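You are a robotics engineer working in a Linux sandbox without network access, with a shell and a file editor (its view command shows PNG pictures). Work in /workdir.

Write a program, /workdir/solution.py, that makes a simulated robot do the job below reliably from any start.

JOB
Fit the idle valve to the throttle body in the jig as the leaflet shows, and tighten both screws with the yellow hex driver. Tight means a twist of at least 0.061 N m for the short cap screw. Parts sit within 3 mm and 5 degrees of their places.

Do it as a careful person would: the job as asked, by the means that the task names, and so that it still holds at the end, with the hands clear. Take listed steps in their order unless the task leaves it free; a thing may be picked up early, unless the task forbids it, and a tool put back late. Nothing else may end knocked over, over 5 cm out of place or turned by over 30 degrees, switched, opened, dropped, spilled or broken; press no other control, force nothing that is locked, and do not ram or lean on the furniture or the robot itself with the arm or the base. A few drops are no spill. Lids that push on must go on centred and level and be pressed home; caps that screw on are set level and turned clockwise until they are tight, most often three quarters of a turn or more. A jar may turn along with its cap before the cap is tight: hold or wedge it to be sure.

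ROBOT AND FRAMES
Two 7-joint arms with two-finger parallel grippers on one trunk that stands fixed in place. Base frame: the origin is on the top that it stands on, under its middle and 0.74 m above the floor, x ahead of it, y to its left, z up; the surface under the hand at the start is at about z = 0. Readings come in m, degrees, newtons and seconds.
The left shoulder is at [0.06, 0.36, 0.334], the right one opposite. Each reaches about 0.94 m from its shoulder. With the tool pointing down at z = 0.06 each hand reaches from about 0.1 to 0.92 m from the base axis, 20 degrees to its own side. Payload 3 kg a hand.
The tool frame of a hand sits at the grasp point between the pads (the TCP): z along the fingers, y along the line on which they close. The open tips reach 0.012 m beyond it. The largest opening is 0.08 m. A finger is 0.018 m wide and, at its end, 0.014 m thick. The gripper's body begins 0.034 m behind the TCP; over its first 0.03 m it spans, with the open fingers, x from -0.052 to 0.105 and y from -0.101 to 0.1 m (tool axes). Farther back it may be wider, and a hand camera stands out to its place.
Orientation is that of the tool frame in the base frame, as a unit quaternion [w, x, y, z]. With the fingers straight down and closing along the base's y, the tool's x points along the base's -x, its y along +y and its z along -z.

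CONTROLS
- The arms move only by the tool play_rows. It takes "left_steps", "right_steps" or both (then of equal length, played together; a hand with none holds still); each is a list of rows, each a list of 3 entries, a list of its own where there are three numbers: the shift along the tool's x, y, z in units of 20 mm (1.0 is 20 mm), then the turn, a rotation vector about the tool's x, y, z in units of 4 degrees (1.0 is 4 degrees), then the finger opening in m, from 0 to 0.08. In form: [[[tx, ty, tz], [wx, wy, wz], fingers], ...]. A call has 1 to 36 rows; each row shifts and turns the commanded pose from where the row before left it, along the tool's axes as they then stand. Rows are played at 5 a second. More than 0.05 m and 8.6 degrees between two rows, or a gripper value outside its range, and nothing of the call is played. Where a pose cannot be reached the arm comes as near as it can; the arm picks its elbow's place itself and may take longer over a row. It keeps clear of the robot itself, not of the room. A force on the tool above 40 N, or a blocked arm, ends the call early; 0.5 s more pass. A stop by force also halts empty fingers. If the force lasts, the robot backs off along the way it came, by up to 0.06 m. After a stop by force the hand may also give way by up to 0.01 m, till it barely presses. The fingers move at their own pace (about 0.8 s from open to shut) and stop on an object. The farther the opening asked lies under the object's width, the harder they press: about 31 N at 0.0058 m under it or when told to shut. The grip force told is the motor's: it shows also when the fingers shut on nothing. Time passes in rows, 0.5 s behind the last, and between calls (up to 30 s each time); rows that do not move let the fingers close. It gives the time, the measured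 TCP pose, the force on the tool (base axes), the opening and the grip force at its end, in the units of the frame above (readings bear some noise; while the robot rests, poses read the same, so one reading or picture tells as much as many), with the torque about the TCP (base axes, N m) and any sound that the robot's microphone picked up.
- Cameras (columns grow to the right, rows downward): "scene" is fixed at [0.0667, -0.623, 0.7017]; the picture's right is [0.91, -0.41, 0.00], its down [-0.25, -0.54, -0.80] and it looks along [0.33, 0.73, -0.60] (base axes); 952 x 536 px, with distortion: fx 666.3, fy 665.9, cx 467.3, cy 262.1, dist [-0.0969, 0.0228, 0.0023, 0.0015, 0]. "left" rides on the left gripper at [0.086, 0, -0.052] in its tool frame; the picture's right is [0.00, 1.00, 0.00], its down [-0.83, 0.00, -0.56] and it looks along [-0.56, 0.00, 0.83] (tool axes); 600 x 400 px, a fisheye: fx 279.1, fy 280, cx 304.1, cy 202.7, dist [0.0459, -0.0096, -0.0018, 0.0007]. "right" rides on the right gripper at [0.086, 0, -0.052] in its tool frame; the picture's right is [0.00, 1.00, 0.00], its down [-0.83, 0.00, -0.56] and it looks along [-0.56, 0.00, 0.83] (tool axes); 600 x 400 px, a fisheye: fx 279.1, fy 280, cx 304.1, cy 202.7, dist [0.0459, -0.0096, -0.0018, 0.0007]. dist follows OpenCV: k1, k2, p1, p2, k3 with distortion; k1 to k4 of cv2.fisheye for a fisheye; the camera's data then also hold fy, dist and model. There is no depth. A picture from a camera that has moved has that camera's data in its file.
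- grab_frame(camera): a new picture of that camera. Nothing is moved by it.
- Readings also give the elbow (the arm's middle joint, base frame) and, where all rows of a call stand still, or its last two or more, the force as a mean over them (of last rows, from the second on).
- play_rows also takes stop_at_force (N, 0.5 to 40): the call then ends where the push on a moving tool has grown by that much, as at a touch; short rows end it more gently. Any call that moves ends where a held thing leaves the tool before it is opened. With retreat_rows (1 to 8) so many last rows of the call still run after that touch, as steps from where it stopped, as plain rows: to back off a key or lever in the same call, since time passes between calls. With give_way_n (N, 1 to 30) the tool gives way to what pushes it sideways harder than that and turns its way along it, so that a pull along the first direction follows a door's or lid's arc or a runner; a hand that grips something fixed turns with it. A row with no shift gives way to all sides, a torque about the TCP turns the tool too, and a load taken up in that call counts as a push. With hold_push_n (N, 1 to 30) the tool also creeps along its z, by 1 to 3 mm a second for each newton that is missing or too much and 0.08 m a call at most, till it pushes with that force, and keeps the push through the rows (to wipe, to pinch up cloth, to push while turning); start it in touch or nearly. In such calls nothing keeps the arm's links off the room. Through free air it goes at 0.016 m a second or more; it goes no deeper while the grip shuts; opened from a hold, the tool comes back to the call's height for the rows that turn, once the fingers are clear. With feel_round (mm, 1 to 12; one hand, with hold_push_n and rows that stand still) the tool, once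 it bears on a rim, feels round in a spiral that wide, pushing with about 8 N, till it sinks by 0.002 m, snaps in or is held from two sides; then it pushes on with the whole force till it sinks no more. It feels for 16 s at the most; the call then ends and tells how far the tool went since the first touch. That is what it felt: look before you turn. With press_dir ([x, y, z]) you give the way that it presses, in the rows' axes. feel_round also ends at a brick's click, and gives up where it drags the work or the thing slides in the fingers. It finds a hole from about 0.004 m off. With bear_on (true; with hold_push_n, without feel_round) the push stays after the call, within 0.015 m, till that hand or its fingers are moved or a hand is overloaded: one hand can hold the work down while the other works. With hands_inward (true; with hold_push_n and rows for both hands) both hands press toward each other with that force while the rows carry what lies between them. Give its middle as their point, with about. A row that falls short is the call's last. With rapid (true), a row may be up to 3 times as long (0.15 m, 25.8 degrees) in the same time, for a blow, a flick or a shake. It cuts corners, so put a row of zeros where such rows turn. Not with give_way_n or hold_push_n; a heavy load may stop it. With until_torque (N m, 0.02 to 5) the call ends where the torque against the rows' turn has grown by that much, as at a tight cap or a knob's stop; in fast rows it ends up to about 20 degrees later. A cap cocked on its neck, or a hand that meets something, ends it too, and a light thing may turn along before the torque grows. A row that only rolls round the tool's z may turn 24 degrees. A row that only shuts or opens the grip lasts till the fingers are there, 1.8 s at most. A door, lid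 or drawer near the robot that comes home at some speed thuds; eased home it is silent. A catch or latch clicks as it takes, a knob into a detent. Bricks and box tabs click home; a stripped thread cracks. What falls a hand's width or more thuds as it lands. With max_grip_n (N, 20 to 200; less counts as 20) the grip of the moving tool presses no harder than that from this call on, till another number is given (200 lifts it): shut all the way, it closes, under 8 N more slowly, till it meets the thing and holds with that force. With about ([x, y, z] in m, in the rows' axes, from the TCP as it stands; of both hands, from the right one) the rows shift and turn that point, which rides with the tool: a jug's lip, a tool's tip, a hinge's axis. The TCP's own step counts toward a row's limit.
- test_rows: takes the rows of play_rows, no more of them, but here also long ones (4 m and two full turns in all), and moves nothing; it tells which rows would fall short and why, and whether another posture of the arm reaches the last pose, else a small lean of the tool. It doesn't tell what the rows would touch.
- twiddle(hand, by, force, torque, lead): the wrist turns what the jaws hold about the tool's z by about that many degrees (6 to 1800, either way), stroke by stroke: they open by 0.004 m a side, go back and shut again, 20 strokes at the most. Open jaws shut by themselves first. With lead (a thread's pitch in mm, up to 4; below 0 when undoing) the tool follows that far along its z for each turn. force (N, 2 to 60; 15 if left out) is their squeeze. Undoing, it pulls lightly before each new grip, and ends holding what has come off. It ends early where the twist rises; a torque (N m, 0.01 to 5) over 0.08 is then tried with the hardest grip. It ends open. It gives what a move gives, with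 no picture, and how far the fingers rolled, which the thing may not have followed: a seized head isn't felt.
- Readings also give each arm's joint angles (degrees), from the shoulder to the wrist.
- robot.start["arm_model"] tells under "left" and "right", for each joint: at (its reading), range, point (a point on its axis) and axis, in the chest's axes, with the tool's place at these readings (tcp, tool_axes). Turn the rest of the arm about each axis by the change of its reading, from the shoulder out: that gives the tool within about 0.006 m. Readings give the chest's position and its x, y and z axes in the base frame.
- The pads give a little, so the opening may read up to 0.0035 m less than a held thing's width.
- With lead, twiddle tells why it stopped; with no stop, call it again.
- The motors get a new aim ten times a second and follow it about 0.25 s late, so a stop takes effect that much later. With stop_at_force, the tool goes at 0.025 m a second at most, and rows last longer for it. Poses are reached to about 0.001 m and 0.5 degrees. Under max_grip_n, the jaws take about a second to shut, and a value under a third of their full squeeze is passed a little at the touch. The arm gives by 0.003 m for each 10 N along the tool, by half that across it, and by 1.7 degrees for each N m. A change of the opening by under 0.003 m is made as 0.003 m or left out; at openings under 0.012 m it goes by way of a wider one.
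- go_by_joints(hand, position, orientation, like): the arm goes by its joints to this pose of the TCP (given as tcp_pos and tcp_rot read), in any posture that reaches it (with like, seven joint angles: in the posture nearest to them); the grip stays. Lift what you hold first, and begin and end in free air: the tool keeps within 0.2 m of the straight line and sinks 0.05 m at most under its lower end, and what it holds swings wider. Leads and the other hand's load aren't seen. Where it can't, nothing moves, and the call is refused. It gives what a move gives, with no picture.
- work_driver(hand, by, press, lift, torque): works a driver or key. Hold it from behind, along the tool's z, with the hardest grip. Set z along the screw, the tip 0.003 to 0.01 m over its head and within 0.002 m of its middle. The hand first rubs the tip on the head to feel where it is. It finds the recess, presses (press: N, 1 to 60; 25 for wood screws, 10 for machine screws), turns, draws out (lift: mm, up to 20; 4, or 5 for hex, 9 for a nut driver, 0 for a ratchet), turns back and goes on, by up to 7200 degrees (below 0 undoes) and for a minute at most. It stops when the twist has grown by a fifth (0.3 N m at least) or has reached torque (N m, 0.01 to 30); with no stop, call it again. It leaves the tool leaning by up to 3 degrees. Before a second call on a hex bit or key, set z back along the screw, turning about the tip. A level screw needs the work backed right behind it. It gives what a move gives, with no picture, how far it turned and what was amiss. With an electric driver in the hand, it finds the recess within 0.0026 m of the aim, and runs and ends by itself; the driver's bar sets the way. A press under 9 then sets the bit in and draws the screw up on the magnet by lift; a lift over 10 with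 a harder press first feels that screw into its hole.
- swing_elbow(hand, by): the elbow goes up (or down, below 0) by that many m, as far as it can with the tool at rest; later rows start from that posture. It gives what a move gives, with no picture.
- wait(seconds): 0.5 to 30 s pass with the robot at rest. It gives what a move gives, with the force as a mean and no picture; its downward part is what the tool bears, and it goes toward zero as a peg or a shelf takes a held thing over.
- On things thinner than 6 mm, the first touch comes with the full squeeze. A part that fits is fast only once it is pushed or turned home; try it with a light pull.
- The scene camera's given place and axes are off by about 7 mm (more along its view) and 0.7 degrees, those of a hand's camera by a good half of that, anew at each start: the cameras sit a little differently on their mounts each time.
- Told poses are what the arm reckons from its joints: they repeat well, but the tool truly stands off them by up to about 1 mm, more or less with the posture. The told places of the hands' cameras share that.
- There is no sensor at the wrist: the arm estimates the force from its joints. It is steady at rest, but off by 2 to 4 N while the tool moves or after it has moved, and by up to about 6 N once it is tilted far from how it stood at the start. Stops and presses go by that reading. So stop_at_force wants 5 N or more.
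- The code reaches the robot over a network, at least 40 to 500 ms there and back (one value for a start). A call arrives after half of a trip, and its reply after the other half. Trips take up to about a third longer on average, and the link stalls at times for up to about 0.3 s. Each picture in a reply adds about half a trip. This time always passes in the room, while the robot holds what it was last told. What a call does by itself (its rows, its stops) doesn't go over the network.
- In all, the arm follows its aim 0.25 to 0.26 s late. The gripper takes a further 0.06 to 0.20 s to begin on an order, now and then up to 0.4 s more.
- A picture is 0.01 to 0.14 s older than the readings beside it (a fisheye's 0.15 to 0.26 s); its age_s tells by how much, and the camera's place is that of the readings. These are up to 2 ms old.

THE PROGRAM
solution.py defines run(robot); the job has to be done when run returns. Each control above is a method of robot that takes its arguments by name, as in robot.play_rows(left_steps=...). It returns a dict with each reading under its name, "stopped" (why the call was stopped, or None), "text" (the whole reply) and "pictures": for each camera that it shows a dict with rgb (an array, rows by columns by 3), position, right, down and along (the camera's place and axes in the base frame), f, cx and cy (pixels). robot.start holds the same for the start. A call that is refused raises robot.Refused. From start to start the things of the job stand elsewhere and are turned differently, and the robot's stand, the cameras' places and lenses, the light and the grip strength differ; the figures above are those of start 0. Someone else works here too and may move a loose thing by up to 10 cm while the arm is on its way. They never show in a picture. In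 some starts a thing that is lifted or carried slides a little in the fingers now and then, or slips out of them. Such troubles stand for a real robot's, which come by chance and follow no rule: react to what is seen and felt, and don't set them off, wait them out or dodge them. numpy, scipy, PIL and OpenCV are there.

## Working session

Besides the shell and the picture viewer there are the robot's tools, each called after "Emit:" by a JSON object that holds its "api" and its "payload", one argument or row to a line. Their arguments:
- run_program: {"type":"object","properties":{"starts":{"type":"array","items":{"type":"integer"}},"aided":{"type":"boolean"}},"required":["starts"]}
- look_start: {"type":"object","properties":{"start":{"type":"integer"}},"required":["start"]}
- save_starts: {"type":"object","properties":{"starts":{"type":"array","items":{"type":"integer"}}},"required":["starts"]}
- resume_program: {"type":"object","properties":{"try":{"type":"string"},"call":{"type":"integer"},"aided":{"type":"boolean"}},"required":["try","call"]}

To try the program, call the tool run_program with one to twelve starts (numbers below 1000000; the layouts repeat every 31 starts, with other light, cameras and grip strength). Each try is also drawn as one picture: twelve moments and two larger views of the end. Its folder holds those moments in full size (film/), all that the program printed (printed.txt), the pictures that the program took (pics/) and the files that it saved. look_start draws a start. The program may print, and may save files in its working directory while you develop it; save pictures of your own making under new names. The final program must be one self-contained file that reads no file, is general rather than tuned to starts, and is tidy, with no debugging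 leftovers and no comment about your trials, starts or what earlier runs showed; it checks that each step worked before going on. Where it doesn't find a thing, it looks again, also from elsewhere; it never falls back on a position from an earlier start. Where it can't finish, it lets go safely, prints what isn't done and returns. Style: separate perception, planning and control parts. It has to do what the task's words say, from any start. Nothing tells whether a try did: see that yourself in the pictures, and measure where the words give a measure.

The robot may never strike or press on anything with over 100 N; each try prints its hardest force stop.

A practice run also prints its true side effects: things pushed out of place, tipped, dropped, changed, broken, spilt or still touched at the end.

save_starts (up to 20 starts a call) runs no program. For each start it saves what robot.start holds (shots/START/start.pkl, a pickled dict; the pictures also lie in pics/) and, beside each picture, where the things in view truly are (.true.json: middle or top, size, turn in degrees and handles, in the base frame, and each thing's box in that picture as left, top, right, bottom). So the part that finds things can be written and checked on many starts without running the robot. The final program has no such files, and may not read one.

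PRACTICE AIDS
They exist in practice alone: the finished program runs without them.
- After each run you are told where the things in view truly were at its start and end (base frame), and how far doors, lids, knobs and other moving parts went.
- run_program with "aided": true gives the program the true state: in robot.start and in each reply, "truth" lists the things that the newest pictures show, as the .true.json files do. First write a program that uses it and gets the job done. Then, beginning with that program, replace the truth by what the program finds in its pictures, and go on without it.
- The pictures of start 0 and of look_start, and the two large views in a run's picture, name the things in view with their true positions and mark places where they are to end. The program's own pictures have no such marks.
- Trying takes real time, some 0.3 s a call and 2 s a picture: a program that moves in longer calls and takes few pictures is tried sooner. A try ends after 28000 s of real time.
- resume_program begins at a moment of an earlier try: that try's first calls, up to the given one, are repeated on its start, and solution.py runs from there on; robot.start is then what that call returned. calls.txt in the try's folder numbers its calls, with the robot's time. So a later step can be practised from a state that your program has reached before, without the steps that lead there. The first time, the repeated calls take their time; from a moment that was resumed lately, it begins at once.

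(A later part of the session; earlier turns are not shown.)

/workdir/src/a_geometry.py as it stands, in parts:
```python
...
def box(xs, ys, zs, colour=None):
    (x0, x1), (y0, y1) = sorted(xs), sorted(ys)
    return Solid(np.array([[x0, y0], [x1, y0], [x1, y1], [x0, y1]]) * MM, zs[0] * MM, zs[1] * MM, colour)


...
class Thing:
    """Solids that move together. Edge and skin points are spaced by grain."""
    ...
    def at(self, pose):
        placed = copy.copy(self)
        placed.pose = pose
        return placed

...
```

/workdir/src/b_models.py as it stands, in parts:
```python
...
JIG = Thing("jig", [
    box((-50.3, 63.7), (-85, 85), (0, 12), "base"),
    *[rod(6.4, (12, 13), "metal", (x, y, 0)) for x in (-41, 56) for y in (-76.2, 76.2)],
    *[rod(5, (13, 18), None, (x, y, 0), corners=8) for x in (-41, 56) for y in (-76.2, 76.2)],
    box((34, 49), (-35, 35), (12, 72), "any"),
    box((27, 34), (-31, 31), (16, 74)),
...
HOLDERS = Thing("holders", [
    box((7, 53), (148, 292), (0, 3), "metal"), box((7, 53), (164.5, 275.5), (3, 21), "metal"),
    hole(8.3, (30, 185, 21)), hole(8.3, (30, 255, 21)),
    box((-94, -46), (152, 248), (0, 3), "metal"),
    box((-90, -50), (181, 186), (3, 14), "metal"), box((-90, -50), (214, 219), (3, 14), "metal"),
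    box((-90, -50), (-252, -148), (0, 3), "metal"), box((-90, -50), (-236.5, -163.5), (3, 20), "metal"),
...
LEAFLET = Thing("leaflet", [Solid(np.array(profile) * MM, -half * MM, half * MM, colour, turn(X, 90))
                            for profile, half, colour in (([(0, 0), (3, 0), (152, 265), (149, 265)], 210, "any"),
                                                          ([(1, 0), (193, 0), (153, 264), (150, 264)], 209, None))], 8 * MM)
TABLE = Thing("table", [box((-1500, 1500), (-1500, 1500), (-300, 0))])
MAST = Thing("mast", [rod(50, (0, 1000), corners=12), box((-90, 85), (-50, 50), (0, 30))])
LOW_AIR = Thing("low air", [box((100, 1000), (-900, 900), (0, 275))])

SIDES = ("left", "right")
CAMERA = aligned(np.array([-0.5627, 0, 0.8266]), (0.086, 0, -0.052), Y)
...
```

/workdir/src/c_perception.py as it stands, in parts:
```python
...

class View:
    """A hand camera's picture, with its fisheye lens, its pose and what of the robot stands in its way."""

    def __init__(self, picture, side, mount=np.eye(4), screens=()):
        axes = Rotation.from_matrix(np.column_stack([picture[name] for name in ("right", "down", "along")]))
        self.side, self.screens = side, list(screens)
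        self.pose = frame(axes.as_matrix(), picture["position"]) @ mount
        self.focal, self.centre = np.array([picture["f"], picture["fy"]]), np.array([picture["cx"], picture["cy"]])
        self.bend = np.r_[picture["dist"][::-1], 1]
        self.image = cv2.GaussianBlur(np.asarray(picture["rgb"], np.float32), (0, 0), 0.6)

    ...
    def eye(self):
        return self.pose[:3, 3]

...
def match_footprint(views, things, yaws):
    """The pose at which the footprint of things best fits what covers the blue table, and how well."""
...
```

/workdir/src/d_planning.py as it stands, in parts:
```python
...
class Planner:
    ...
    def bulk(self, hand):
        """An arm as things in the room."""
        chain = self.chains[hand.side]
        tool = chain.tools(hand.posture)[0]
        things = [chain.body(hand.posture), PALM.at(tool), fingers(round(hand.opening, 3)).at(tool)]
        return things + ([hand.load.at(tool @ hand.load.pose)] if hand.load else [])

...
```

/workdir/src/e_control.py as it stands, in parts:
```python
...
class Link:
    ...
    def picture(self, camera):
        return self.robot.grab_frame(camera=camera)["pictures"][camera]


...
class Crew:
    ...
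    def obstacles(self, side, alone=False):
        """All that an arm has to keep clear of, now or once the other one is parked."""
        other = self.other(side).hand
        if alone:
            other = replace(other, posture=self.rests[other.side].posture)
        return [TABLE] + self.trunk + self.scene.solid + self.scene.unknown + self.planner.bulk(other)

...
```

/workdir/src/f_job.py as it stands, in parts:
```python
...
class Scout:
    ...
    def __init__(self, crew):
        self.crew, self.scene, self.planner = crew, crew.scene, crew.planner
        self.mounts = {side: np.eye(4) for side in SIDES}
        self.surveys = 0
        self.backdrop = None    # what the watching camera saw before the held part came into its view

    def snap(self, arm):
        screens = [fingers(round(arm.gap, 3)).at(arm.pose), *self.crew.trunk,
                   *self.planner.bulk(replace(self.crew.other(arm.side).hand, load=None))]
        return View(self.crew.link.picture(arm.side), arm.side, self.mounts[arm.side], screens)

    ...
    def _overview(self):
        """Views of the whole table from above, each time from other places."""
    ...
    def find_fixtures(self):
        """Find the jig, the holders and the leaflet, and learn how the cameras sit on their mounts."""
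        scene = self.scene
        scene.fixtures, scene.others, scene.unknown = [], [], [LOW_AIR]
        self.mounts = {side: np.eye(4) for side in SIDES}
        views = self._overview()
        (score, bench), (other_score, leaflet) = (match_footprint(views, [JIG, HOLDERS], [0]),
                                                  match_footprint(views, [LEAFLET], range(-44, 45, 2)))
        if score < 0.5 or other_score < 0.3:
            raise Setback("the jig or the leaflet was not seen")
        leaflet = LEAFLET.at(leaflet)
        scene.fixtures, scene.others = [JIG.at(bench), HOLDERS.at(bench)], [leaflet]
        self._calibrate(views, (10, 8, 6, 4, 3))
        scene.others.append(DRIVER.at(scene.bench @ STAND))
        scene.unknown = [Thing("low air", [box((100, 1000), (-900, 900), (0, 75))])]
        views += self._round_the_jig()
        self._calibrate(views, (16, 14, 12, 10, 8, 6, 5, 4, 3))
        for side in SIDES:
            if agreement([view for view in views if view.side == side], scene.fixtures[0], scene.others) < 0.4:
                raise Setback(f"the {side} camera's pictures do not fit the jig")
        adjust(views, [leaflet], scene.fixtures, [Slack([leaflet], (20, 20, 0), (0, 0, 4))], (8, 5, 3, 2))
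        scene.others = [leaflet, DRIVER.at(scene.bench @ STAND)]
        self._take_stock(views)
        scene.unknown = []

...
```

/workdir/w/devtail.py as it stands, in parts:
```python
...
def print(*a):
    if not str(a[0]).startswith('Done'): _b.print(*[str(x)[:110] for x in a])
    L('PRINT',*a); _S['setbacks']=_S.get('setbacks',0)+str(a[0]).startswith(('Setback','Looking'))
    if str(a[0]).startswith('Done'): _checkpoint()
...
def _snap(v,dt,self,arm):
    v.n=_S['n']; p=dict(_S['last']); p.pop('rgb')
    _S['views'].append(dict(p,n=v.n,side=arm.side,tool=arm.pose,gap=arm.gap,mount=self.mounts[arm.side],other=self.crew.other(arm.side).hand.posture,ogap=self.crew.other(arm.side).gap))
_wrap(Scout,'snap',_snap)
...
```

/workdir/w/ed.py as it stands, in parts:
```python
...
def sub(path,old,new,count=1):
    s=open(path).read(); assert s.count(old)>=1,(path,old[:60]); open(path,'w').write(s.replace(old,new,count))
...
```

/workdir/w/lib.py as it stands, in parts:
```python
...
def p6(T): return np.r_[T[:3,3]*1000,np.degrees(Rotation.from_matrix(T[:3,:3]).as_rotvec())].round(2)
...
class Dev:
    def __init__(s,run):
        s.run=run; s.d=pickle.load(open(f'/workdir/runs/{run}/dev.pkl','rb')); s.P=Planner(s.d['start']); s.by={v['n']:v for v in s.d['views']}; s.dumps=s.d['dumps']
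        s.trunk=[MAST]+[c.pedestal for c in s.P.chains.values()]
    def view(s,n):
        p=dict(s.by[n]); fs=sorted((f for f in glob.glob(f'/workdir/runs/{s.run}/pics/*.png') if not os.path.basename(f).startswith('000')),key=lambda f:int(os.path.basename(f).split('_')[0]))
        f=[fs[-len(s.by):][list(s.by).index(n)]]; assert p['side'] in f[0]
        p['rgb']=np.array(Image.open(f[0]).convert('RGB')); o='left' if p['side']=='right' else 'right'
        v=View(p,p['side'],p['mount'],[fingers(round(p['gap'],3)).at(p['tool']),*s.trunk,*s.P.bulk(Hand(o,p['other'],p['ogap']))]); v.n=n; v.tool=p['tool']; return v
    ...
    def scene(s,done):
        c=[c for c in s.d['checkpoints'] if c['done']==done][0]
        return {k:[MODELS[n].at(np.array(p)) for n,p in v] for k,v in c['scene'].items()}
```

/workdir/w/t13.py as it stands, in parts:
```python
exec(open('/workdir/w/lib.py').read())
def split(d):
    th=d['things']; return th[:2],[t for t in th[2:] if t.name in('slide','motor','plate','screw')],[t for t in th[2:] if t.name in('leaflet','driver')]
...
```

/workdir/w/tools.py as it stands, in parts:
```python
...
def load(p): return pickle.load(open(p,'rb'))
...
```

```bash
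cd /workdir; cat w/lib.py; cat w/tp.py; cat w/ed.py; cat w/cat.py; cat w/tr.py
```

```text
import pickle,glob,os,sys,time,json
_parts=[f for f in ('a_geometry','b_models','c_perception','d_planning','e_control','f_job') if os.path.exists(f'/workdir/src/{f}.py')]
for _f in _parts: exec(compile(open(f'/workdir/src/{_f}.py').read(),f'/workdir/src/{_f}.py','exec'))
np.set_printoptions(precision=3,suppress=True,linewidth=200)
def data(run): return pickle.load(open(glob.glob(f'/workdir/runs/{run}/data.pkl')[0],'rb'))
def bright(im,g=0.8): return np.clip(255*(im/215.)**g,0,255).astype(np.uint8)
def mont(ims,w,path='/workdir/w/a.jpg',k=1):
    ims=list(ims)
    while len(ims)%w: ims.append(0*ims[0])
    im=np.vstack([np.hstack(ims[i:i+w]) for i in range(0,len(ims),w)])
    if im.ndim==3: im=im[:,:,::-1]
    cv2.imwrite(path,cv2.resize(im,None,fx=k,fy=k,interpolation=cv2.INTER_CUBIC) if k!=1 else im,[1,90])
def overlay(v,things,ctr=None,rad=None,size=480,allsolids=False,grain=None,hide=True,g=0.75,col=(255,0,0)):
    img=v.image
    if ctr is None:
        k=1.5; u=np.array([300,200.]); r=np.array([300,200.]); sz=(900,600)
    else:
        u=v.project(ctr); r=np.ones(2)*rad/np.linalg.norm(v.eye-ctr)*279; k=size/2/r[0]; sz=(size,size)
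    M=np.array([[-1/k,0,u[0]+r[0]],[0,-1/k,u[1]+r[1]]]); im=cv2.warpAffine(img,M,sz,flags=cv2.INTER_CUBIC|cv2.WARP_INVERSE_MAP)
    im=np.ascontiguousarray(bright(im.clip(0),g))
    for t in things:
        t2=Thing('x',[copy.copy(s) for s in t.solids],grain or t.grain).at(t.pose)
        if allsolids:
            for s in t2.solids: s.colour='any'
        P,_=t2.outline(v.eye); P=apply(t.pose,P)
        for o in things:
            if o is not t and hide: P=P[~o.hides(P,v.eye)]
        for q in ((u+r-v.project(P))*k):
            if np.abs(q).max()<5000: cv2.circle(im,(int(round(q[0])),int(round(q[1]))),1,col,-1)
    return im
def tru(d,name): return [t for t in d['truth'] if name in t['name']]
def true_leaflet(d):
    t=tru(d,'leaflet')[0]; return LEAFLET.at(shift(np.array(t['centre'])*[1,1,0])@turn(Z,t['yaw']+90)@shift([-0.0965,0,0]))
def runs(pat='02[4-9]'): return sorted(os.path.basename(os.path.dirname(f)) for f in glob.glob(f'/workdir/runs/{pat}*/data.pkl'))
def mkviews(d,mounts=None):
    P=Planner(d['start']); out=[]
    for p in d['pics']:
        o='left' if p['side']=='right' else 'right'
        scr=[fingers(round(p['gap'],3)).at(p['tool']),MAST]+[c.pedestal for c in P.chains.values()]+P.bulk(Hand(o,p['other'],0.08))
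        v=View(p,p['side'],mounts[p['side']] if mounts else np.eye(4),scr); v.tag=p['tag']; out.append(v)
    return out
def p6(T): return np.r_[T[:3,3]*1000,np.degrees(Rotation.from_matrix(T[:3,:3]).as_rotvec())].round(2)
def calibrated(r):
    d=data(r); c=pickle.load(open(f'/workdir/runs/{r}/cal.pkl','rb')); return d,mkviews(d,c['M']),[JIG.at(c['bench']),HOLDERS.at(c['bench']),LEAFLET.at(c['leaf'])]
from PIL import Image
MODELS={t.name:t for t in (SLIDE,MOTOR,PLATE,SCREW,DRIVER,JIG,HOLDERS,LEAFLET)}
class Dev:
    def __init__(s,run):
        s.run=run; s.d=pickle.load(open(f'/workdir/runs/{run}/dev.pkl','rb')); s.P=Planner(s.d['start']); s.by={v['n']:v for v in s.d['views']}; s.dumps=s.d['dumps']
        s.trunk=[MAST]+[c.pedestal for c in s.P.chains.values()]
    def view(s,n):
        p=dict(s.by[n]); fs=sorted((f for f in glob.glob(f'/workdir/runs/{s.run}/pics/*.png') if not os.path.basename(f).startswith('000')),key=lambda f:int(os.path.basename(f).split('_')[0]))
        f=[fs[-len(s.by):][list(s.by).index(n)]]; assert p['side'] in f[0]
        p['rgb']=np.array(Image.open(f[0]).convert('RGB')); o='left' if p['side']=='right' else 'right'
        v=View(p,p['side'],p['mount'],[fingers(round(p['gap'],3)).at(p['tool']),*s.trunk,*s.P.bulk(Hand(o,p['other'],p['ogap']))]); v.n=n; v.tool=p['tool']; return v
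    def dec(s,x):
        if isinstance(x,tuple) and x and x[0]=='view': return s.view(x[1])
        if isinstance(x,tuple) and x and x[0]=='thing': return MODELS[x[1]].at(x[2])
        if isinstance(x,list): return [s.dec(y) for y in x]
        return x
    def get(s,tag,name=None):
        for d in s.dumps:
            if d['tag']==tag and (name is None or name in [v[1] for k,v in d.items() if k in('held','part','guess')]): yield {k:s.dec(v) for k,v in d.items()}
    def scene(s,done):
        c=[c for c in s.d['checkpoints'] if c['done']==done][0]
        return {k:[MODELS[n].at(np.array(p)) for n,p in v] for k,v in c['scene'].items()}
from lib import *
def layout(n):
    st=pickle.load(open(f'/workdir/shots/{n}/start.pkl','rb')); T={}
    for f in glob.glob(f'/workdir/shots/{n}/pics/*.true.json'):
        j=json.load(open(f)); j=j if isinstance(j,list) else j.get('things',j)
        for t in j: T[(t['name'],tuple(t['centre']))]=t
    return st,list(T.values())
def world(n,rng):
    st,T=layout(n); d=dict(truth=T); dr=tru(d,'driver'); pl=tru(d,'plate')
    B=shift([dr[0]['centre'][0]-.04,dr[0]['centre'][1]+.26,0]) if dr else shift([pl[0]['centre'][0]+.07,pl[0]['centre'][1]-.2,0])
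    F=[JIG.at(B),HOLDERS.at(B)]; parts=[]
    for m in (SLIDE,MOTOR,PLATE,SCREW):
        for t in tru(d,m.name):
            c=np.array(t['centre']); fl=floor_under(c[None],F)[0] if m is not PLATE else .014
            lean=min(RESTS[m.name],key=lambda l:abs(l-t['tilt']))
            parts.append(laid(m,np.r_[c[:2],fl],lean,t['yaw'] if lean==0 else rng.uniform(0,360)))
    return st,B,F,true_leaflet(d),parts,DRIVER.at(B@shift([.04,-.26,.004])@turn(Z,90))
if __name__=='__main__':
  for n in map(int,sys.argv[1:]):
    rng=np.random.default_rng(n); st,B,F,leaf,parts,drv=world(n,rng); P=Planner(st); fixed=[TABLE,MAST]+[c.pedestal for c in P.chains.values()]
    hands={}
    for side,way in (('left',1),('right',-1)):
        poses=np.array([aligned(-Z,(0.3,0.52*way,0.38),heading(a)) for a in (180,150,210)])
        hands[side]=Hand(side,P.choose(Hand(side,np.radians(st[side+'_joint angles']),.08),poses[:,None],np.zeros(3),fixed+[LOW_AIR]).posture,.08)
    posts=[Seat(B@shift([0,y*.0241,.0975]),.1094,.1094) for y in (-1,1)]
    seats={'slide':[Seat(raised(B,.07),.1015,.1015)],'motor':[Seat(raised(B,.0871),.1015)],'plate':[Seat(raised(B,.1054)@turn(Z,90),.147,spins=range(0,360,180))],'screw':posts}
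    fitted=[]; line=f'{n} bore {B[:2,3]}'
    while parts:
        p=parts.pop(0); t0=time.time(); res=[]
        for side in SIDES:
            oth=P.bulk(hands['left' if side=='right' else 'right'])
            r=P.transfer(hands[side],p,NECKS[p.name],floor_under(p.middle[None],F)[0],seats[p.name],fixed+F+[leaf,drv]+parts+fitted+oth)
            if r: res.append(r)
        if not res: line+=f'\n   {p.name} NONE {(p.middle-B[:3,3])*1000} ax {p.pose[:3,2]}'; seat=seats[p.name][0]
        else:
            r=min(res,key=lambda r:r.cost); seat=r.seat
            line+=f'\n   {p.name} {r.pick.side}{len(res)} c{r.cost:.1f} w{r.neck.width} o{r.opening*1000:.0f} lean{np.degrees(np.arctan2(-r.grip[0,2],-r.grip[2,2])):.0f} org{(r.grip[:3,3]*1000).round(1)} pickc{r.pick.cost:.1f} tilt{angle(r.pick.poses[1][:3,2],-Z):.0f} placec{r.place.cost:.1f} rel{seat.release(r.grip)[2,3]*1000:.1f} {time.time()-t0:.0f}s'
        if p.name!='slide': fitted.append(p.at(seat.pose))
        seats[p.name]=[s for s in seats[p.name] if apart(s.pose,seat.pose)>.01]
    print(line,flush=True)
G,M,C,D,E,F=[f'/workdir/src/{n}.py' for n in ('a_geometry','b_models','c_perception','d_planning','e_control','f_job')]; T='/workdir/w/devtail.py'
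def sub(path,old,new,count=1):
    s=open(path).read(); assert s.count(old)>=1,(path,old[:60]); open(path,'w').write(s.replace(old,new,count))
def between(path,a,b,new):
    s=open(path).read(); i=s.index(a); j=s.index(b,i) if b else len(s); open(path,'w').write(s[:i]+new+s[j:])
import sys,cv2,glob,numpy as np
run=sys.argv[1]; ims=[]
for n in sys.argv[2:]:
    for f in sorted(glob.glob(f'/workdir/runs/{run}/d{n}*.jpg')):
        im=cv2.imread(f); ims+=[im[:,k:k+300] for k in range(0,im.shape[1],300)]
w=min(len(ims),5 if len(ims) in (5,9,10) or len(ims)>12 else 4)
while len(ims)%w: ims.append(0*ims[0])
cv2.imwrite('/workdir/w/a.jpg',np.vstack([np.hstack(ims[i:i+w]) for i in range(0,len(ims),w)]),[1,90])
from tp import *
def hands_of(st,P,fixed):
    hands={}
    for side,way in (('left',1),('right',-1)):
        poses=np.array([aligned(-Z,(0.3,0.52*way,0.38),heading(a)) for a in (180,150,210)])
        hands[side]=Hand(side,P.choose(Hand(side,np.radians(st[side+'_joint angles']),.08),poses[:,None],np.zeros(3),fixed+[LOW_AIR]).posture,.08)
    return hands
if __name__=='__main__':
 for n in map(int,sys.argv[1:]):
    st,B,F,leaf,parts,drv=world(n,np.random.default_rng(0)); P=Planner(st); fixed=[TABLE,MAST]+[c.pedestal for c in P.chains.values()]; hands=hands_of(st,P,fixed)
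    posts=[Seat(B@shift([0,y*.0241,.0975]),.1094,.1094) for y in (-1,1)]
    things=fixed+F+[leaf,drv,MOTOR.at(raised(B,.0871)),PLATE.at(raised(B,.1054)@turn(Z,90))]
    for p in parts:
        if p.name!='screw': continue
        fl=floor_under(p.middle[None],F)[0]; line=f'{n} {((p.middle-B[:3,3])*1000).round()[:2]} '; t0=time.time()
        def best(part,necks,seats):
            res=[P.transfer(hands[s],part,necks,fl,seats,things+P.bulk(hands['left' if s=='right' else 'right'])) for s in SIDES]
            return min([r.cost for r in res if r],default=None)
        for yaw in range(0,360,45):
            q=laid(SCREW,np.r_[p.middle[:2],fl],84,yaw)
            if min(f.distance(q.shell(.002),.01).min() for f in F)<-.0005: line+=' ---'; continue
            c=best(q,NECKS['screw'],posts[:1]),best(q,NECKS['screw'],posts[1:])
            line+=' '+'/'.join('%.0f'%x if x else 'X' for x in c)
            if None in c and not best(q,NECKS['screw'],spare_seats(SCREW,things[1:])): line+='!'
        d,nk=bundle(p,fl); c=best(d,[nk],spare_seats(d,things[1:]))
        print(line,' bundle',c and round(c,1),'%.0fs'%(time.time()-t0),flush=True)
```

```bash
cd /workdir; grep -v "examine\|  move\|  feel\|  grip\|travel\|hole " runs/030_start39/log.txt | cut -c1-230 | sed -n 1,120p
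```

```text
[c18 t31 r27] footprint 0.79 [360.  24.   0.   0.   0.   0.]
[c18 t31 r27] footprint 0.55 [564. -24.   0.   0.   0.   0.]
[c43 t82 r71] agreement 0.68
[c43 t82 r71] agreement 0.68
[c43 t82 r127] stock [('plate', [550.0, -662.0, 1.0]), ('motor', [152.0, 8.0, 30.0]), ('slide', [436.0, 156.0, 12.0]), ('screw', [323.0, -138.0, 4.0]), ('screw', [470.0, -658.0, 3.0]), ('screw', [107.0, -657.0, 2.0]), ('screw', [1
[c43 t82 r127] bench [360.19  25.55   0.17  -0.     0.     0.04] mounts [array([-1.9 , -1.56,  7.11, -0.31,  0.19, -0.08]), array([-3.57, -1.31, -6.11, -0.05,  0.5 ,  0.4 ])] leaflet [568.54 -25.93   0.     0.    -0.     1.29] 121
[c43 t82 r127] PRINT Done: finding the jig.
[c51 t128 r151] inspect slide [ 75.14 128.51   0.51] ax[-0.   0.6 57.3] x1 24s
[c51 t128 r152] plan slide ('left', 'cost 2.0', 'open 28', 'grip', array([-0. ,  0. , 23.9]), 'lean -0', 'tilt 1', 'pickcost 0.9') 1s
[c55 t138 r158] last look [ 0.28 -0.63 -0.  ] like 0.80
[c61 t150 r168] STOP play_rows stopped in row 8 (left hand): the held thing left the tool; the commanded pose is now the measured one
[c61 t150 r168]   raised it slipped out of the fingers
[c61 t150 r168] PRINT Setback with the slide: it slipped out of the fingers
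[c63 t153 r170] PRINT Looking for the slide again.
[c91 t201 r250] stock [('plate', [477.0, -678.0, 2.0]), ('motor', [152.0, 7.0, 30.0]), ('slide', [314.0, 171.0, 8.0]), ('screw', [322.0, -138.0, 4.0]), ('screw', [455.0, -686.0, 4.0]), ('screw', [88.0, -655.0, 2.0]), ('screw', [58
[c101 t251 r280] inspect slide [-34.18 148.41   8.16] ax[-54.6 -17.    2.9] x-73 30s
[c101 t251 r281] plan slide None 0s
[c101 t251 r292] PRINT Moving the slide to the open table first.
[c101 t251 r292] plan slide ('right', 'cost 1.0', 'open 38', 'grip', array([  6.2 , -10.87,   6.29]), 'lean 98', 'tilt 6', 'pickcost 1.0') 11s
[c110 t282 r307] last look [ 0.18 -0.68 -0.  ] like 0.62
[c116 t294 r313] seat [ 103.03 -441.99    8.52] ax[-17.   54.6   2.9] x-163 cost 1.9 0s
[c128 t317 r331] inspect slide [ 103.8  -442.01    7.61] ax[-18.6  54.2   1.5] x-161 6s
[c128 t317 r332] plan slide ('right', 'cost 5.7', 'open 28', 'grip', array([19.68,  0.  , 15.07]), 'lean 70', 'tilt 19', 'pickcost 1.8') 1s
[c132 t328 r338] last look [-0.58  0.97 -0.  ] like 0.72
[c138 t340 r345] seat [-0. -0. 70.] ax[-0.  -0.  57.3] x135 cost 3.4 0s
[c149 t358 r365] held slide like 0.66 views 2 at [ -0.45   1.4  113.22] ax[-0.8  0.8 57.3] x135 change [ 1.18 -0.55 -0.28  0.25  1.2   0.08] 0.8s
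[c162 t383 r382] PRINT Done: fitting the slide.
[c166 t388 r389] inspect motor [-208.51  -18.75    0.96] ax[ 0.2  0.1 57.3] x2 7s
[c166 t388 r398] plan motor ('left', 'cost 2.6', 'open 31', 'grip', array([-26.9 ,   0.  ,  52.44]), 'lean -28', 'tilt 28', 'pickcost 1.7') 9s
[c170 t407 r407] last look [-0.64  0.62  0.  ] like 0.76
[c176 t419 r415] seat [-0.  -0.  87.3] ax[-0.  -0.  57.3] x-45 cost 0.6 0s
[c185 t435 r435] held motor like 0.52 views 2 at [ -0.01  -0.23 112.7 ] ax[ 0.2  0.2 57.3] x-45 change [ 0.27 -0.02 -0.41 -0.21  0.03 -0.08] 0.9s
[c199 t462 r457] seated motor like 0.71 at [ 0.08 -0.26 87.47] ax[-0.1  0.  57.3] x-46 0.3s
[c199 t462 r457] PRINT Done: fitting the motor.
[c207 t478 r468] inspect plate None 11s
[c207 t478 r468] PRINT Looking for the plate again.
[c276 t596 r573] stock [('plate', [290.0, 225.0, 16.0]), ('screw', [322.0, -138.0, 4.0]), ('screw', [128.0, -674.0, 4.0]), ('screw', [301.0, -660.0, 4.0]), ('screw', [28.0, -50.0, 3.0])] 25s
[c280 t627 r594] inspect plate [-70.22 199.73  13.78] ax[ 0.3 -0.  57.3] x90 21s
[c280 t627 r594] plan plate ('right', 'cost 2.9', 'open 49', 'grip', array([-4.42,  0.  , 10.96]), 'lean -12', 'tilt 12', 'pickcost 1.2') 1s
[c289 t651 r606] last look [ 0.15  0.49 -0.  ] like 0.90
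[c295 t663 r616] seat [ -0.   -0.  105.4] ax[-0.  -0.  57.3] x90 cost 0.8 0s
[c304 t676 r635] held plate like 0.56 views 2 at [  0.01  -0.46 158.91] ax[-0.6 -0.7 57.3] x90 change [-0.19 -0.28  0.   -0.5  -0.43  0.21] 1.1s
[c318 t710 r663] seated plate like 0.69 at [  0.16   0.79 104.65] ax[ 1.1 -0.2 57.3] x90 0.3s
[c318 t710 r663] PRINT Done: fitting the plate.
[c327 t725 r674] inspect screw [ -42.41 -154.77    2.25] ax[ 21.8 -52.2   9.1] x22 12s
[c327 t725 r675] plan screw None 0s
[c327 t725 r686] PRINT Moving the screw to the open table first.
[c327 t725 r686] plan screw ('left', 'cost 1.8', 'open 30', 'grip', array([-8.75, -9.82, 10.25]), 'lean -63', 'tilt 1', 'pickcost 1.8') 12s
[c338 t759 r702] last look [-0.42  0.46 -0.  ] like 0.47
[c344 t771 r709] seat [-116.39   41.34    2.95] ax[34.3 45.   9.1] x142 cost 6.6 0s
[c346 t775 r713] STOP go_by_joints stopped (left hand): the held thing left the tool; the commanded pose is now the measured one
[c346 t775 r713]   raised it slipped out of the fingers
[c346 t775 r713] PRINT Setback with the screw: it slipped out of the fingers
[c355 t790 r723] inspect screw None 7s
[c359 t797 r730] inspect screw None 7s
[c370 t818 r744] inspect screw None 14s
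[c370 t818 r744] PRINT Looking for the screw again.
[c440 t938 r836] stock [('screw', [173.0, 49.0, 4.0]), ('screw', [64.0, -684.0, 4.0]), ('screw', [128.0, -673.0, 2.0]), ('screw', [21.0, -52.0, 3.0])] 11s
[c447 t962 r851] inspect screw [-190.95   13.63    2.16] ax[19.8 53.3  7. ] x160 15s
[c447 t962 r854] plan screw ('right', 'cost 6.1', 'open 20', 'grip', array([ 6.25,  0.  , 23.1 ]), 'lean 42', 'tilt 41', 'pickcost 1.6') 4s
[c458 t986 r868] last look [ 0.39  0.6  -0.  ] like 0.49
[c464 t998 r875] seat [  0.  -24.1  97.5] ax[-0.  -0.  57.3] x120 cost 2.8 0s
[c473 t1014 r894] held screw like 0.42 views 2 at [ -0.09 -23.3  121.45] ax[ 0.2 -0.2 57.3] x120 change [ 1.08 -0.68  0.35 -0.01 -0.18  0.  ] 1.0s
[c486 t1041 r912] seated screw like 0.60 at [ -0.17 -24.3   97.9 ] ax[ 0.1 -0.3 57.3] x120 0.4s
[c494 t1055 r923] inspect screw None 11s
[c498 t1063 r931] inspect screw None 8s
[c515 t1100 r954] inspect screw None 23s
[c515 t1100 r954] PRINT Looking for the screw again.
[c517 t1107 r958]   raised go_by_joints was refused: it found no way there; nothing moved
[c517 t1107 r958] REFUSED right [94.7, -33.5, 42.9, 129.1, -12.2, 92.6, -14.9] [80.2, -41.2, 39.8, 106.2, -7.9, 88.2, -19.5] other [-30.0, -51.0, -3.0, 154.0, -3.0, 76.0, -31.0] [-177.  -92.  438.] [-195.  -49.  654.]
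[c518 t1109 r960]   raised go_by_joints was refused: it found no way there; nothing moved
[c518 t1109 r960] REFUSED right [92.2, -29.1, 47.6, 115.9, -12.6, 102.2, -13.6] [100.5, -19.1, 33.6, 119.6, -27.7, 102.2, 19.5] other [-30.0, -51.0, -3.0, 154.0, -3.0, 76.0, -31.0] [-219. -104.  493.] [-138.  -27.  467.]
[c590 t1239 r1057] stock [('screw', [427.0, -659.0, 3.0]), ('screw', [127.0, -674.0, 1.0]), ('screw', [17.0, 52.0, 3.0])] 10s
[c597 t1261 r1071] inspect screw None 14s
[c601 t1268 r1078] inspect screw None 7s
[c611 t1287 r1092] inspect screw None 14s
[c611 t1287 r1092] PRINT Looking for the screw again.
[c683 t1408 r1187] stock [('screw', [476.0, -661.0, 4.0]), ('screw', [128.0, -673.0, 4.0]), ('screw', [16.0, 52.0, 3.0])] 11s
[c690 t1431 r1201] inspect screw None 14s
[c695 t1441 r1210] inspect screw None 9s
[c704 t1462 r1222] inspect screw None 13s
[c704 t1462 r1222] PRINT Looking for the screw again.
[c772 t1579 r1314] stock [('screw', [129.0, -673.0, 4.0]), ('screw', [14.0, 53.0, 3.0]), ('screw', [480.0, -660.0, 4.0])] 10s
[c779 t1603 r1328] inspect screw None 14s
[c788 t1624 r1340] inspect screw None 12s
[c796 t1640 r1352] inspect screw None 12s
[c796 t1640 r1352] PRINT Giving up: the screw was not found. Not done: putting in the screws, tightening the screws, putting the driver back.
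[c798 t1646 r1355] END NoneType: None
```

```bash
cd /workdir/w; cat > t20.py <<'E'
from lib import *
def table_colour(rgb):
    im=cv2.GaussianBlur(np.asarray(rgb,np.float32),(0,0),1.5)[40:330,100:500].reshape(-1,3)
    b=(im[:,2]-im[:,0])/(im[:,2]+im[:,0]+20)
    return np.median(im[b>0.6*np.percentile(b,90)],0),(b>0.6*np.percentile(b,90)).mean()
for r in ['030_start32','030_start36','030_start39','030_start48','027_start1','027_start47']:
    fs=sorted(glob.glob(f'/workdir/runs/{r}/pics/*.png'),key=lambda f:int(os.path.basename(f).split('_')[0]))
    for side in SIDES:
        print(r,side,[ (os.path.basename(f)[:3],(lambda c:(round(float(c[0][0]/c[0][1]),2),round(float(c[0][2]/c[0][1]),2),int(c[0][1]),round(float(c[1]),1)))(table_colour(Image.open(f).convert('RGB')))) for f in [f for f in fs if side in f][:4]])
for n in range(31):
    st=pickle.load(open(f'/workdir/shots/{n}/start.pkl','rb'))
    print(n,[(lambda c:(round(float(c[0][0]/c[0][1]),2),round(float(c[0][2]/c[0][1]),2),int(c[0][1]),round(float(c[1]),1)))(table_colour(st['pictures'][s]['rgb'])) for s in SIDES],end='\n' if n%2 else '  ')
E
python3 t20.py; ls ../runs/030_start32/pics | head -5
```

```text
030_start32 left [('000', (0.55, 1.44, 73, 0.4)), ('007', (0.57, 1.38, 78, 0.8)), ('010', (0.56, 1.39, 80, 0.7)), ('012', (0.57, 1.41, 69, 0.7))]
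030_start32 right [('000', (0.6, 1.32, 64, 0.3)), ('017', (0.62, 1.26, 78, 0.7)), ('019', (0.61, 1.27, 79, 0.7)), ('022', (0.62, 1.27, 81, 0.7))]
030_start36 left [('000', (0.63, 1.4, 66, 0.4)), ('006', (0.62, 1.24, 102, 0.8)), ('008', (0.61, 1.25, 87, 0.7)), ('011', (0.64, 1.24, 88, 0.6))]
030_start36 right [('000', (0.65, 1.3, 67, 0.4)), ('016', (0.67, 1.24, 80, 0.7)), ('018', (0.66, 1.26, 75, 0.5)), ('021', (0.67, 1.25, 85, 0.5))]
030_start39 left [('000', (0.62, 1.28, 83, 0.5)), ('008', (0.64, 1.27, 78, 0.8)), ('010', (0.62, 1.29, 80, 0.7)), ('013', (0.64, 1.29, 81, 0.8))]
030_start39 right [('000', (0.61, 1.35, 73, 0.3)), ('018', (0.63, 1.31, 79, 0.7)), ('020', (0.63, 1.31, 83, 0.7)), ('023', (0.63, 1.31, 79, 0.8))]
030_start48 left [('000', (0.65, 1.22, 100, 0.4)), ('007', (0.66, 1.22, 92, 0.7)), ('010', (0.64, 1.22, 93, 0.6)), ('012', (0.65, 1.22, 92, 0.7))]
030_start48 right [('000', (0.57, 1.49, 55, 0.4)), ('017', (0.63, 1.27, 96, 0.7)), ('020', (0.62, 1.28, 84, 0.7)), ('022', (0.63, 1.27, 87, 0.7))]
027_start1 left [('000', (0.58, 1.33, 65, 0.4)), ('007', (0.62, 1.27, 78, 0.8)), ('010', (0.6, 1.3, 68, 0.6)), ('012', (0.62, 1.31, 62, 0.7))]
027_start1 right [('000', (0.62, 1.35, 62, 0.5)), ('017', (0.64, 1.3, 72, 0.7)), ('020', (0.64, 1.3, 72, 0.7)), ('022', (0.64, 1.3, 70, 0.7))]
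027_start47 left [('000', (0.62, 1.24, 79, 0.5)), ('007', (0.62, 1.23, 90, 0.8)), ('010', (0.63, 1.25, 82, 0.7)), ('012', (0.64, 1.26, 78, 0.7))]
027_start47 right [('000', (0.65, 1.3, 52, 0.4)), ('017', (0.69, 1.21, 73, 0.7)), ('020', (0.67, 1.22, 67, 0.6)), ('022', (0.68, 1.21, 64, 0.6))]
0 [(0.66, 1.19, 97, 0.3), (0.57, 1.33, 79, 0.5)]  1 [(0.58, 1.33, 65, 0.4), (0.62, 1.35, 62, 0.5)]
2 [(0.58, 1.34, 62, 0.2), (0.6, 1.34, 62, 0.6)]  3 [(0.67, 1.21, 90, 0.6), (0.67, 1.2, 90, 0.3)]
4 [(0.55, 1.91, 42, 0.2), (0.61, 1.36, 75, 0.6)]  5 [(0.64, 1.22, 83, 0.3), (0.62, 1.43, 60, 0.2)]
6 [(0.64, 1.53, 55, 0.3), (0.58, 1.33, 78, 0.6)]  7 [(0.66, 1.24, 106, 0.6), (0.52, 1.84, 45, 0.3)]
8 [(0.64, 1.23, 101, 0.6), (0.64, 1.24, 89, 0.4)]  9 [(0.62, 1.35, 67, 0.3), (0.64, 1.28, 70, 0.5)]
10 [(0.63, 1.27, 84, 0.5), (0.64, 1.29, 83, 0.6)]  11 [(0.61, 1.17, 88, 0.6), (0.75, 1.7, 48, 0.1)]
12 [(0.62, 1.25, 89, 0.2), (0.6, 1.29, 89, 0.8)]  13 [(0.58, 1.3, 105, 0.6), (0.5, 2.01, 42, 0.3)]
14 [(0.58, 1.27, 88, 0.4), (0.6, 1.35, 66, 0.3)]  15 [(0.63, 1.27, 89, 0.2), (0.62, 1.28, 84, 0.6)]
16 [(0.65, 1.3, 72, 0.5), (0.64, 1.31, 69, 0.5)]  17 [(0.6, 1.28, 84, 0.4), (0.56, 1.4, 55, 0.5)]
18 [(0.62, 1.23, 96, 0.5), (0.6, 1.34, 68, 0.4)]  19 [(0.6, 1.25, 92, 0.8), (0.61, 1.29, 77, 0.2)]
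20 [(0.6, 1.28, 83, 0.6), (0.59, 1.35, 65, 0.3)]  21 [(0.69, 1.53, 56, 0.1), (0.63, 1.36, 63, 0.7)]
22 [(0.61, 1.22, 79, 0.6), (0.66, 1.25, 66, 0.4)]  23 [(0.64, 1.26, 95, 0.6), (0.64, 1.24, 76, 0.2)]
24 [(0.61, 1.25, 83, 0.5), (0.57, 1.34, 69, 0.5)]  25 [(0.62, 1.27, 77, 0.4), (0.63, 1.37, 49, 0.4)]
26 [(0.63, 1.22, 83, 0.5), (0.61, 1.32, 48, 0.1)]  27 [(0.65, 1.44, 58, 0.3), (0.64, 1.27, 69, 0.6)]
28 [(0.59, 1.25, 75, 0.4), (0.42, 2.05, 27, 0.2)]  29 [(0.62, 1.23, 78, 0.6), (0.65, 1.2, 68, 0.5)]
30 [(0.62, 1.26, 97, 0.3), (0.6, 1.31, 66, 0.6)]  000_left.json
000_left.png
000_right.json
000_right.png
000_scene.json
```

```bash
cd /workdir/w; cat > e30.py <<'E'
exec(open('/workdir/w/ed.py').read())
# A: white balance
sub(C,'''class View:
''','''def white_balance(rgb):
    """The gains that take a camera's colour cast out, from a picture that shows mostly the blue table."""
    pixels = cv2.GaussianBlur(np.asarray(rgb, np.float32), (0, 0), 1.5)[40:330, 100:500].reshape(-1, 3)
    blueness = (pixels[:, 2] - pixels[:, 0]) / (pixels[:, 2] + pixels[:, 0] + 20)
    table = np.median(pixels[blueness >= 0.6 * np.percentile(blueness, 90)], 0) + 1
    return np.clip(TABLE_TINT * table[1] / table, 0.8, 1.25).astype(np.float32)


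class View:
''')
sub(C,'def __init__(self, picture, side, mount=np.eye(4), screens=()):','def __init__(self, picture, side, mount, gains, screens):')
sub(C,'''cv2.GaussianBlur(np.asarray(picture["rgb"], np.float32), (0, 0), 0.6)''','''cv2.GaussianBlur(np.minimum(np.asarray(picture["rgb"], np.float32) * gains, 255), (0, 0), 0.6)''')
sub(M,'''TABLE = Thing("table", [box((-1500, 1500), (-1500, 1500), (-300, 0))])
''','''TABLE = Thing("table", [box((-1500, 1500), (-1500, 1500), (-300, 0))])
TABLE_TINT = np.array([0.64, 1, 1.27])
TABLE_REACH = (0.4, 0.63)       # from the bore, to within a little of the table's edges
RACK = Thing("rack", [box((430, 900), (-1500, 1500), (0, 1500))])     # what stands beyond its far edge
''')
sub(M,'''LOW_AIR = Thing("low air", [box((100, 1000), (-900, 900), (0, 275))])''','''UNSEEN = Thing("unseen", [box((100, 1000), (-900, 900), (0, 275)), box((680, 1000), (-1500, 1500), (0, 1500))])
UNSEEN_PARTS = Thing("unseen", [box((100, 1000), (-900, 900), (0, 75))])''')
for f in (E,F): 
    s=open(f).read().replace('LOW_AIR','UNSEEN'); open(f,'w').write(s)
sub(F,'''[Thing("low air", [box((100, 1000), (-900, 900), (0, 75))])]''','[UNSEEN_PARTS]')
sub(F,'''        self.surveys = 0
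''','''        self.gains = {}
        self.surveys = 0
''')
sub(F,'''        return View(self.crew.link.picture(arm.side), arm.side, self.mounts[arm.side], screens)''','''        picture = self.crew.link.picture(arm.side)
        if arm.side not in self.gains:
            self.gains[arm.side] = white_balance(picture["rgb"])
        return View(picture, arm.side, self.mounts[arm.side], self.gains[arm.side], screens)''')
sub(F,'''        self.mounts = {side: np.eye(4) for side in SIDES}
        views = self._overview()''','''        self.mounts, self.gains = {side: np.eye(4) for side in SIDES}, {}
        views = self._overview()''')
# B: rack
sub(E,'''        return [TABLE] + self.trunk + self.scene.solid + self.scene.unknown + self.planner.bulk(other)''','''        rack = [RACK.at(self.scene.bench)] if self.scene.fixtures else []
        return [TABLE] + rack + self.trunk + self.scene.solid + self.scene.unknown + self.planner.bulk(other)''')
sub(T,"mount=self.mounts[arm.side],","mount=self.mounts[arm.side],gains=self.gains[arm.side],")
L='/workdir/w/lib.py'
sub(L,"v=View(p,p['side'],mounts[p['side']] if mounts else np.eye(4),scr)","g.setdefault(p['side'],white_balance(p['rgb'])); v=View(p,p['side'],mounts[p['side']] if mounts else np.eye(4),g[p['side']],scr)")
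sub(L,"P=Planner(d['start']); out=[]","P=Planner(d['start']); out=[]; g={}")
sub(L,"v=View(p,p['side'],p['mount'],[","""s.g=getattr(s,'g',{})
        if 'gains' not in p and p['side'] not in s.g:
            s.g[p['side']]=white_balance(Image.open([f for f in fs if p['side'] in f][0]).convert('RGB'))
        v=View(p,p['side'],p['mount'],p['gains'] if 'gains' in p else s.g[p['side']],[""")
sub(L,"from PIL import Image\n","from PIL import Image\nLOW_AIR=UNSEEN\n")
E
python3 e30.py; cat t19.py; cat > t21.py <<'E'
from lib import *
for r in ['030_start32','030_start36','030_start39','030_start48','027_start1']:
    D=Dev(r); vs=[D.view(n) for n in list(D.by)[:6]]
    a=match_footprint(vs,[JIG,HOLDERS],[0]); b=match_footprint(vs,[LEAFLET],range(-44,45,2)); print(r,a[0],p6(a[1]),b[0],p6(b[1]),D.g)
E
python3 t21.py
```

```text
from lib import *
import re
rows=[]
for f in sorted(glob.glob('/workdir/runs/0*/dev.pkl')):
    run=f.split('/')[-2]
    P=Planner(pickle.load(open('/workdir/shots/%d/start.pkl'%(int(run.split('start')[1])%31),'rb')))
    for l in open(f'/workdir/runs/{run}/log.txt'):
        m=re.search(r'travel (left|right) \[.*?\] cost \S+ \[(.*?)\]',l); ok=1
        if 'REFUSED' in l:
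            side=l.split()[4]; q=np.radians(eval(re.findall(r'\[[-0-9., ]+,[-0-9., ]+\]',l)[1])); ok=0
        elif m: side=m[1]; q=np.radians([float(x) for x in m[2].split()])
        else: continue
        o='left' if side=='right' else 'right'; T=P.chains[side].tools(q)[0]; pts=apply(T,PALM.shell(.02)); c,r=P.chains[side].spheres(q); c=c[0]
        da=np.hypot(c[:,0],c[:,1])-r; dh=np.hypot(pts[:,0],pts[:,1]); s=P.chains[o].points[1]; pa=np.hypot(*(c-s)[:,:2].T)-r+(c[:,2]-.4).clip(0); ph=np.hypot(*(pts-s)[:,:2].T)+(pts[:,2]-.4).clip(0)
        rows.append((ok,da.min()*1e3,c[da.argmin(),2]*1e3,da.argmin(),dh.min()*1e3,pts[dh.argmin(),2]*1e3,pa.min()*1e3,ph.min()*1e3))
R=np.unique(np.array(rows).round(),axis=0); print(len(R))
for col,name in ((1,'arm-axis'),(4,'hand-axis'),(6,'arm-ped'),(7,'hand-ped')):
    print(name,[ (int(r[col]),'ok' if r[0] else 'REF')+((int(r[col+1]),) if col<6 else ()) for r in R[np.argsort(R[:,col])][:22]])
030_start32 0.7182099 [312. -28.   0.   0.   0.   0.] 0.54108745 [476. -28.   0.   0.   0.   0.] {'left': array([1.113, 1.   , 0.925], dtype=float32), 'right': array([1.028, 1.   , 1.013], dtype=float32)}
030_start36 0.7424031 [260. -76.   0.   0.   0.   0.] 0.6196675 [ 396. -108.    0.    0.    0.  -10.] {'left': array([1.026, 1.   , 1.026], dtype=float32), 'right': array([0.945, 1.   , 1.025], dtype=float32)}
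030_start39 0.8178447 [360.  24.   0.   0.   0.   0.] 0.5555945 [564. -24.   0.   0.   0.   0.] {'left': array([1.   , 1.   , 1.001], dtype=float32), 'right': array([1.012, 1.   , 0.972], dtype=float32)}
030_start48 0.7749161 [312. -24.   0.   0.   0.   0.] 0.5627366 [472.  84.   0.   0.   0. -12.] {'left': array([0.965, 1.   , 1.045], dtype=float32), 'right': array([1.006, 1.   , 1.001], dtype=float32)}
027_start1 0.74576277 [308. -24.   0.   0.   0.   0.] 0.63451916 [468. -28.   0.   0.   0.   0.] {'left': array([1.025, 1.   , 1.   ], dtype=float32), 'right': array([0.99 , 1.   , 0.977], dtype=float32)}
```

```bash
cd /workdir; grep -h "STOP " runs/0*/log.txt | sed 's/^\[[^]]*\] //' | sed 's/[0-9.]\+/N/g' | sort | uniq -c | sort -rn | cut -c1-330; grep -v "examine\|  move\|  feel\|  grip\|hole " runs/030_start48/log.txt | cut -c1-200 | tail -32
```

```text
      9 STOP go_by_joints stopped (right hand): the force on the tool passed its limit at N N (the readings are from after the stop); the commanded pose is now the measured one
      3 STOP play_rows stopped in row N (right hand): the held thing left the tool; the commanded pose is now the measured one
      1 STOP play_rows stopped in row N (left hand): the held thing left the tool; the commanded pose is now the measured one
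      1 STOP go_by_joints stopped (left hand): the held thing left the tool; the commanded pose is now the measured one
[c235 t604 r529] REFUSED right [31.1, 16.7, 16.4, 111.1, -12.0, 53.4, -59.2] [54.9, 38.9, 19.3, 96.8, -13.9, 45.6, -69.5] other [-30.0, -51.0, -3.0, 154.0, -3.0, 76.0, -31.0] [489.  74. 241.] [269. 28
[c236 t607 r530]   raised go_by_joints was refused: it found no way there; nothing moved
[c236 t607 r530] REFUSED right [38.1, 25.5, 15.5, 98.0, 1.5, 27.3, -52.5] [54.9, 38.9, 19.3, 96.8, -13.9, 45.6, -69.5] other [-30.0, -51.0, -3.0, 154.0, -3.0, 76.0, -31.0] [521. 237. 314.] [269. 289. 
[c237 t609 r531]   raised go_by_joints was refused: it found no way there; nothing moved
[c237 t609 r531] REFUSED right [55.6, 43.3, -0.7, 98.7, -14.1, 17.2, -66.1] [54.9, 38.9, 19.3, 96.8, -13.9, 45.6, -69.5] other [-30.0, -51.0, -3.0, 154.0, -2.0, 76.0, -31.0] [476. 244.  93.] [269. 289
[c238 t611 r532]   raised go_by_joints was refused: it found no way there; nothing moved
[c238 t611 r532] REFUSED right [50.9, 46.5, 14.9, 88.3, -26.0, 7.7, -94.7] [54.9, 38.9, 19.3, 96.8, -13.9, 45.6, -69.5] other [-30.0, -51.0, -3.0, 154.0, -2.0, 76.0, -31.0] [402. 378. 187.] [269. 289.
[c238 t611 r532]   raised there is no free way for the right arm
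[c238 t611 r532] PRINT Setback with the slide: there is no free way for the right arm
[c240 t615 r534] STOP go_by_joints stopped (right hand): the force on the tool passed its limit at 91 N (the readings are from after the stop); the commanded pose is now the measured one
[c240 t615 r534]   raised stopped (right hand): the force on the tool passed its limit at 91 N (the readings are from after the stop); the commanded pose is now the measured one
[c241 t617 r535] STOP go_by_joints stopped (right hand): the force on the tool passed its limit at 80 N (the readings are from after the stop); the commanded pose is now the measured one
[c241 t617 r535]   raised stopped (right hand): the force on the tool passed its limit at 80 N (the readings are from after the stop); the commanded pose is now the measured one
[c243 t621 r537]    travel right [ 300. -520.  380.] cost 1.3 [-30. -51.  -3. 154.  -2.  76. -31.] off 0 2.0s
[c246 t627 r540]    travel left [325. 290.  71.] cost 1.1 [  3.   4.   4. 161.  30.  43. -65.] off 4 2.6s
[c248 t630 r543]    travel left [267. 215.  89.] cost 1.4 [  17.    1.   18.  160.   -0.   51. -101.] off 16 1.2s
[c250 t638 r549]    travel left [270. 215.  81.] cost 5.7 [ 30.   4.  22. 162. -46.  54.  75.] off 1 3.4s
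[c251 t638 r550] inspect slide [-23.94 313.06   7.88] ax[-57.1  -1.5   3.9] x-89 16s
[c251 t638 r552] plan slide ('right', 'cost 8.9', 'open 28', 'grip', array([-20.83,   0.  ,  11.24]), 'lean -84', 'tilt 2', 'pickcost 4.8') 1s
[c255 t648 r556]    travel left [300. 520. 380.] cost 1.2 [-30. -51.  -3. 154.  -2.  76. -31.] off 0 3.3s
[c257 t653 r559]   raised go_by_joints was refused: it found no way there; nothing moved
[c257 t653 r559] REFUSED right [19.8, 10.3, 20.7, 115.4, -19.4, 58.8, 48.4] [48.8, 40.4, 28.0, 96.1, -26.3, 49.3, 86.9] other [-30.0, -51.0, -3.0, 154.0, -2.0, 76.0, -31.0] [524. -19. 270.] [265. 288.
[c258 t657 r561]   raised go_by_joints was refused: it found no way there; nothing moved
[c258 t657 r561] REFUSED right [32.5, 10.9, 12.4, 119.3, -39.0, 69.0, 94.3] [48.8, 40.4, 28.0, 96.1, -26.3, 49.3, 86.9] other [-30.0, -51.0, -3.0, 154.0, -2.0, 76.0, -31.0] [503. -59. 246.] [265. 288.
[c260 t660 r562]   raised go_by_joints was refused: it found no way there; nothing moved
[c260 t660 r562] REFUSED right [41.0, 4.0, 22.3, 118.9, -46.0, 60.9, 75.2] [48.8, 40.4, 28.0, 96.1, -26.3, 49.3, 86.9] other [-30.0, -51.0, -3.0, 154.0, -2.0, 76.0, -31.0] [405. 103. 328.] [265. 288. 
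[c262 t663 r564]   raised go_by_joints was refused: it found no way there; nothing moved
[c262 t663 r564] REFUSED right [23.5, 16.2, 27.4, 120.7, -26.4, 46.5, 53.2] [48.8, 40.4, 28.0, 96.1, -26.3, 49.3, 86.9] other [-30.0, -51.0, -3.0, 154.0, -2.0, 76.0, -31.0] [449.  67. 199.] [265. 288.
[c262 t663 r564]   raised there is no free way for the right arm
[c262 t663 r564] PRINT Setback with the slide: there is no free way for the right arm
[c263 t666 r565] END NoneType: None
```

```bash
cd /workdir; sed -n 236,244p runs/030_start48/calls.txt | cut -c1-400; ls runs/030_start48 | head -30
```

```text
236 606.7 s go_by_joints
237 608.8 s go_by_joints
238 611.2 s go_by_joints
239 613.6 s go_by_joints
240 615.3 s go_by_joints
241 616.8 s go_by_joints
242 619.2 s go_by_joints
243 621.0 s go_by_joints
244 623.7 s go_by_joints
calls.txt
d0053_insp_slide.jpg
d0106_insp_slide.jpg
d0129_insp_slide.jpg
d0155_insp_slide.jpg
d0183_insp_slide.jpg
d0203_insp_slide.jpg
d0228_insp_slide.jpg
d0251_insp_slide.jpg
dev.pkl
film
film.png
log.txt
pics
printed.txt
solution.py
```

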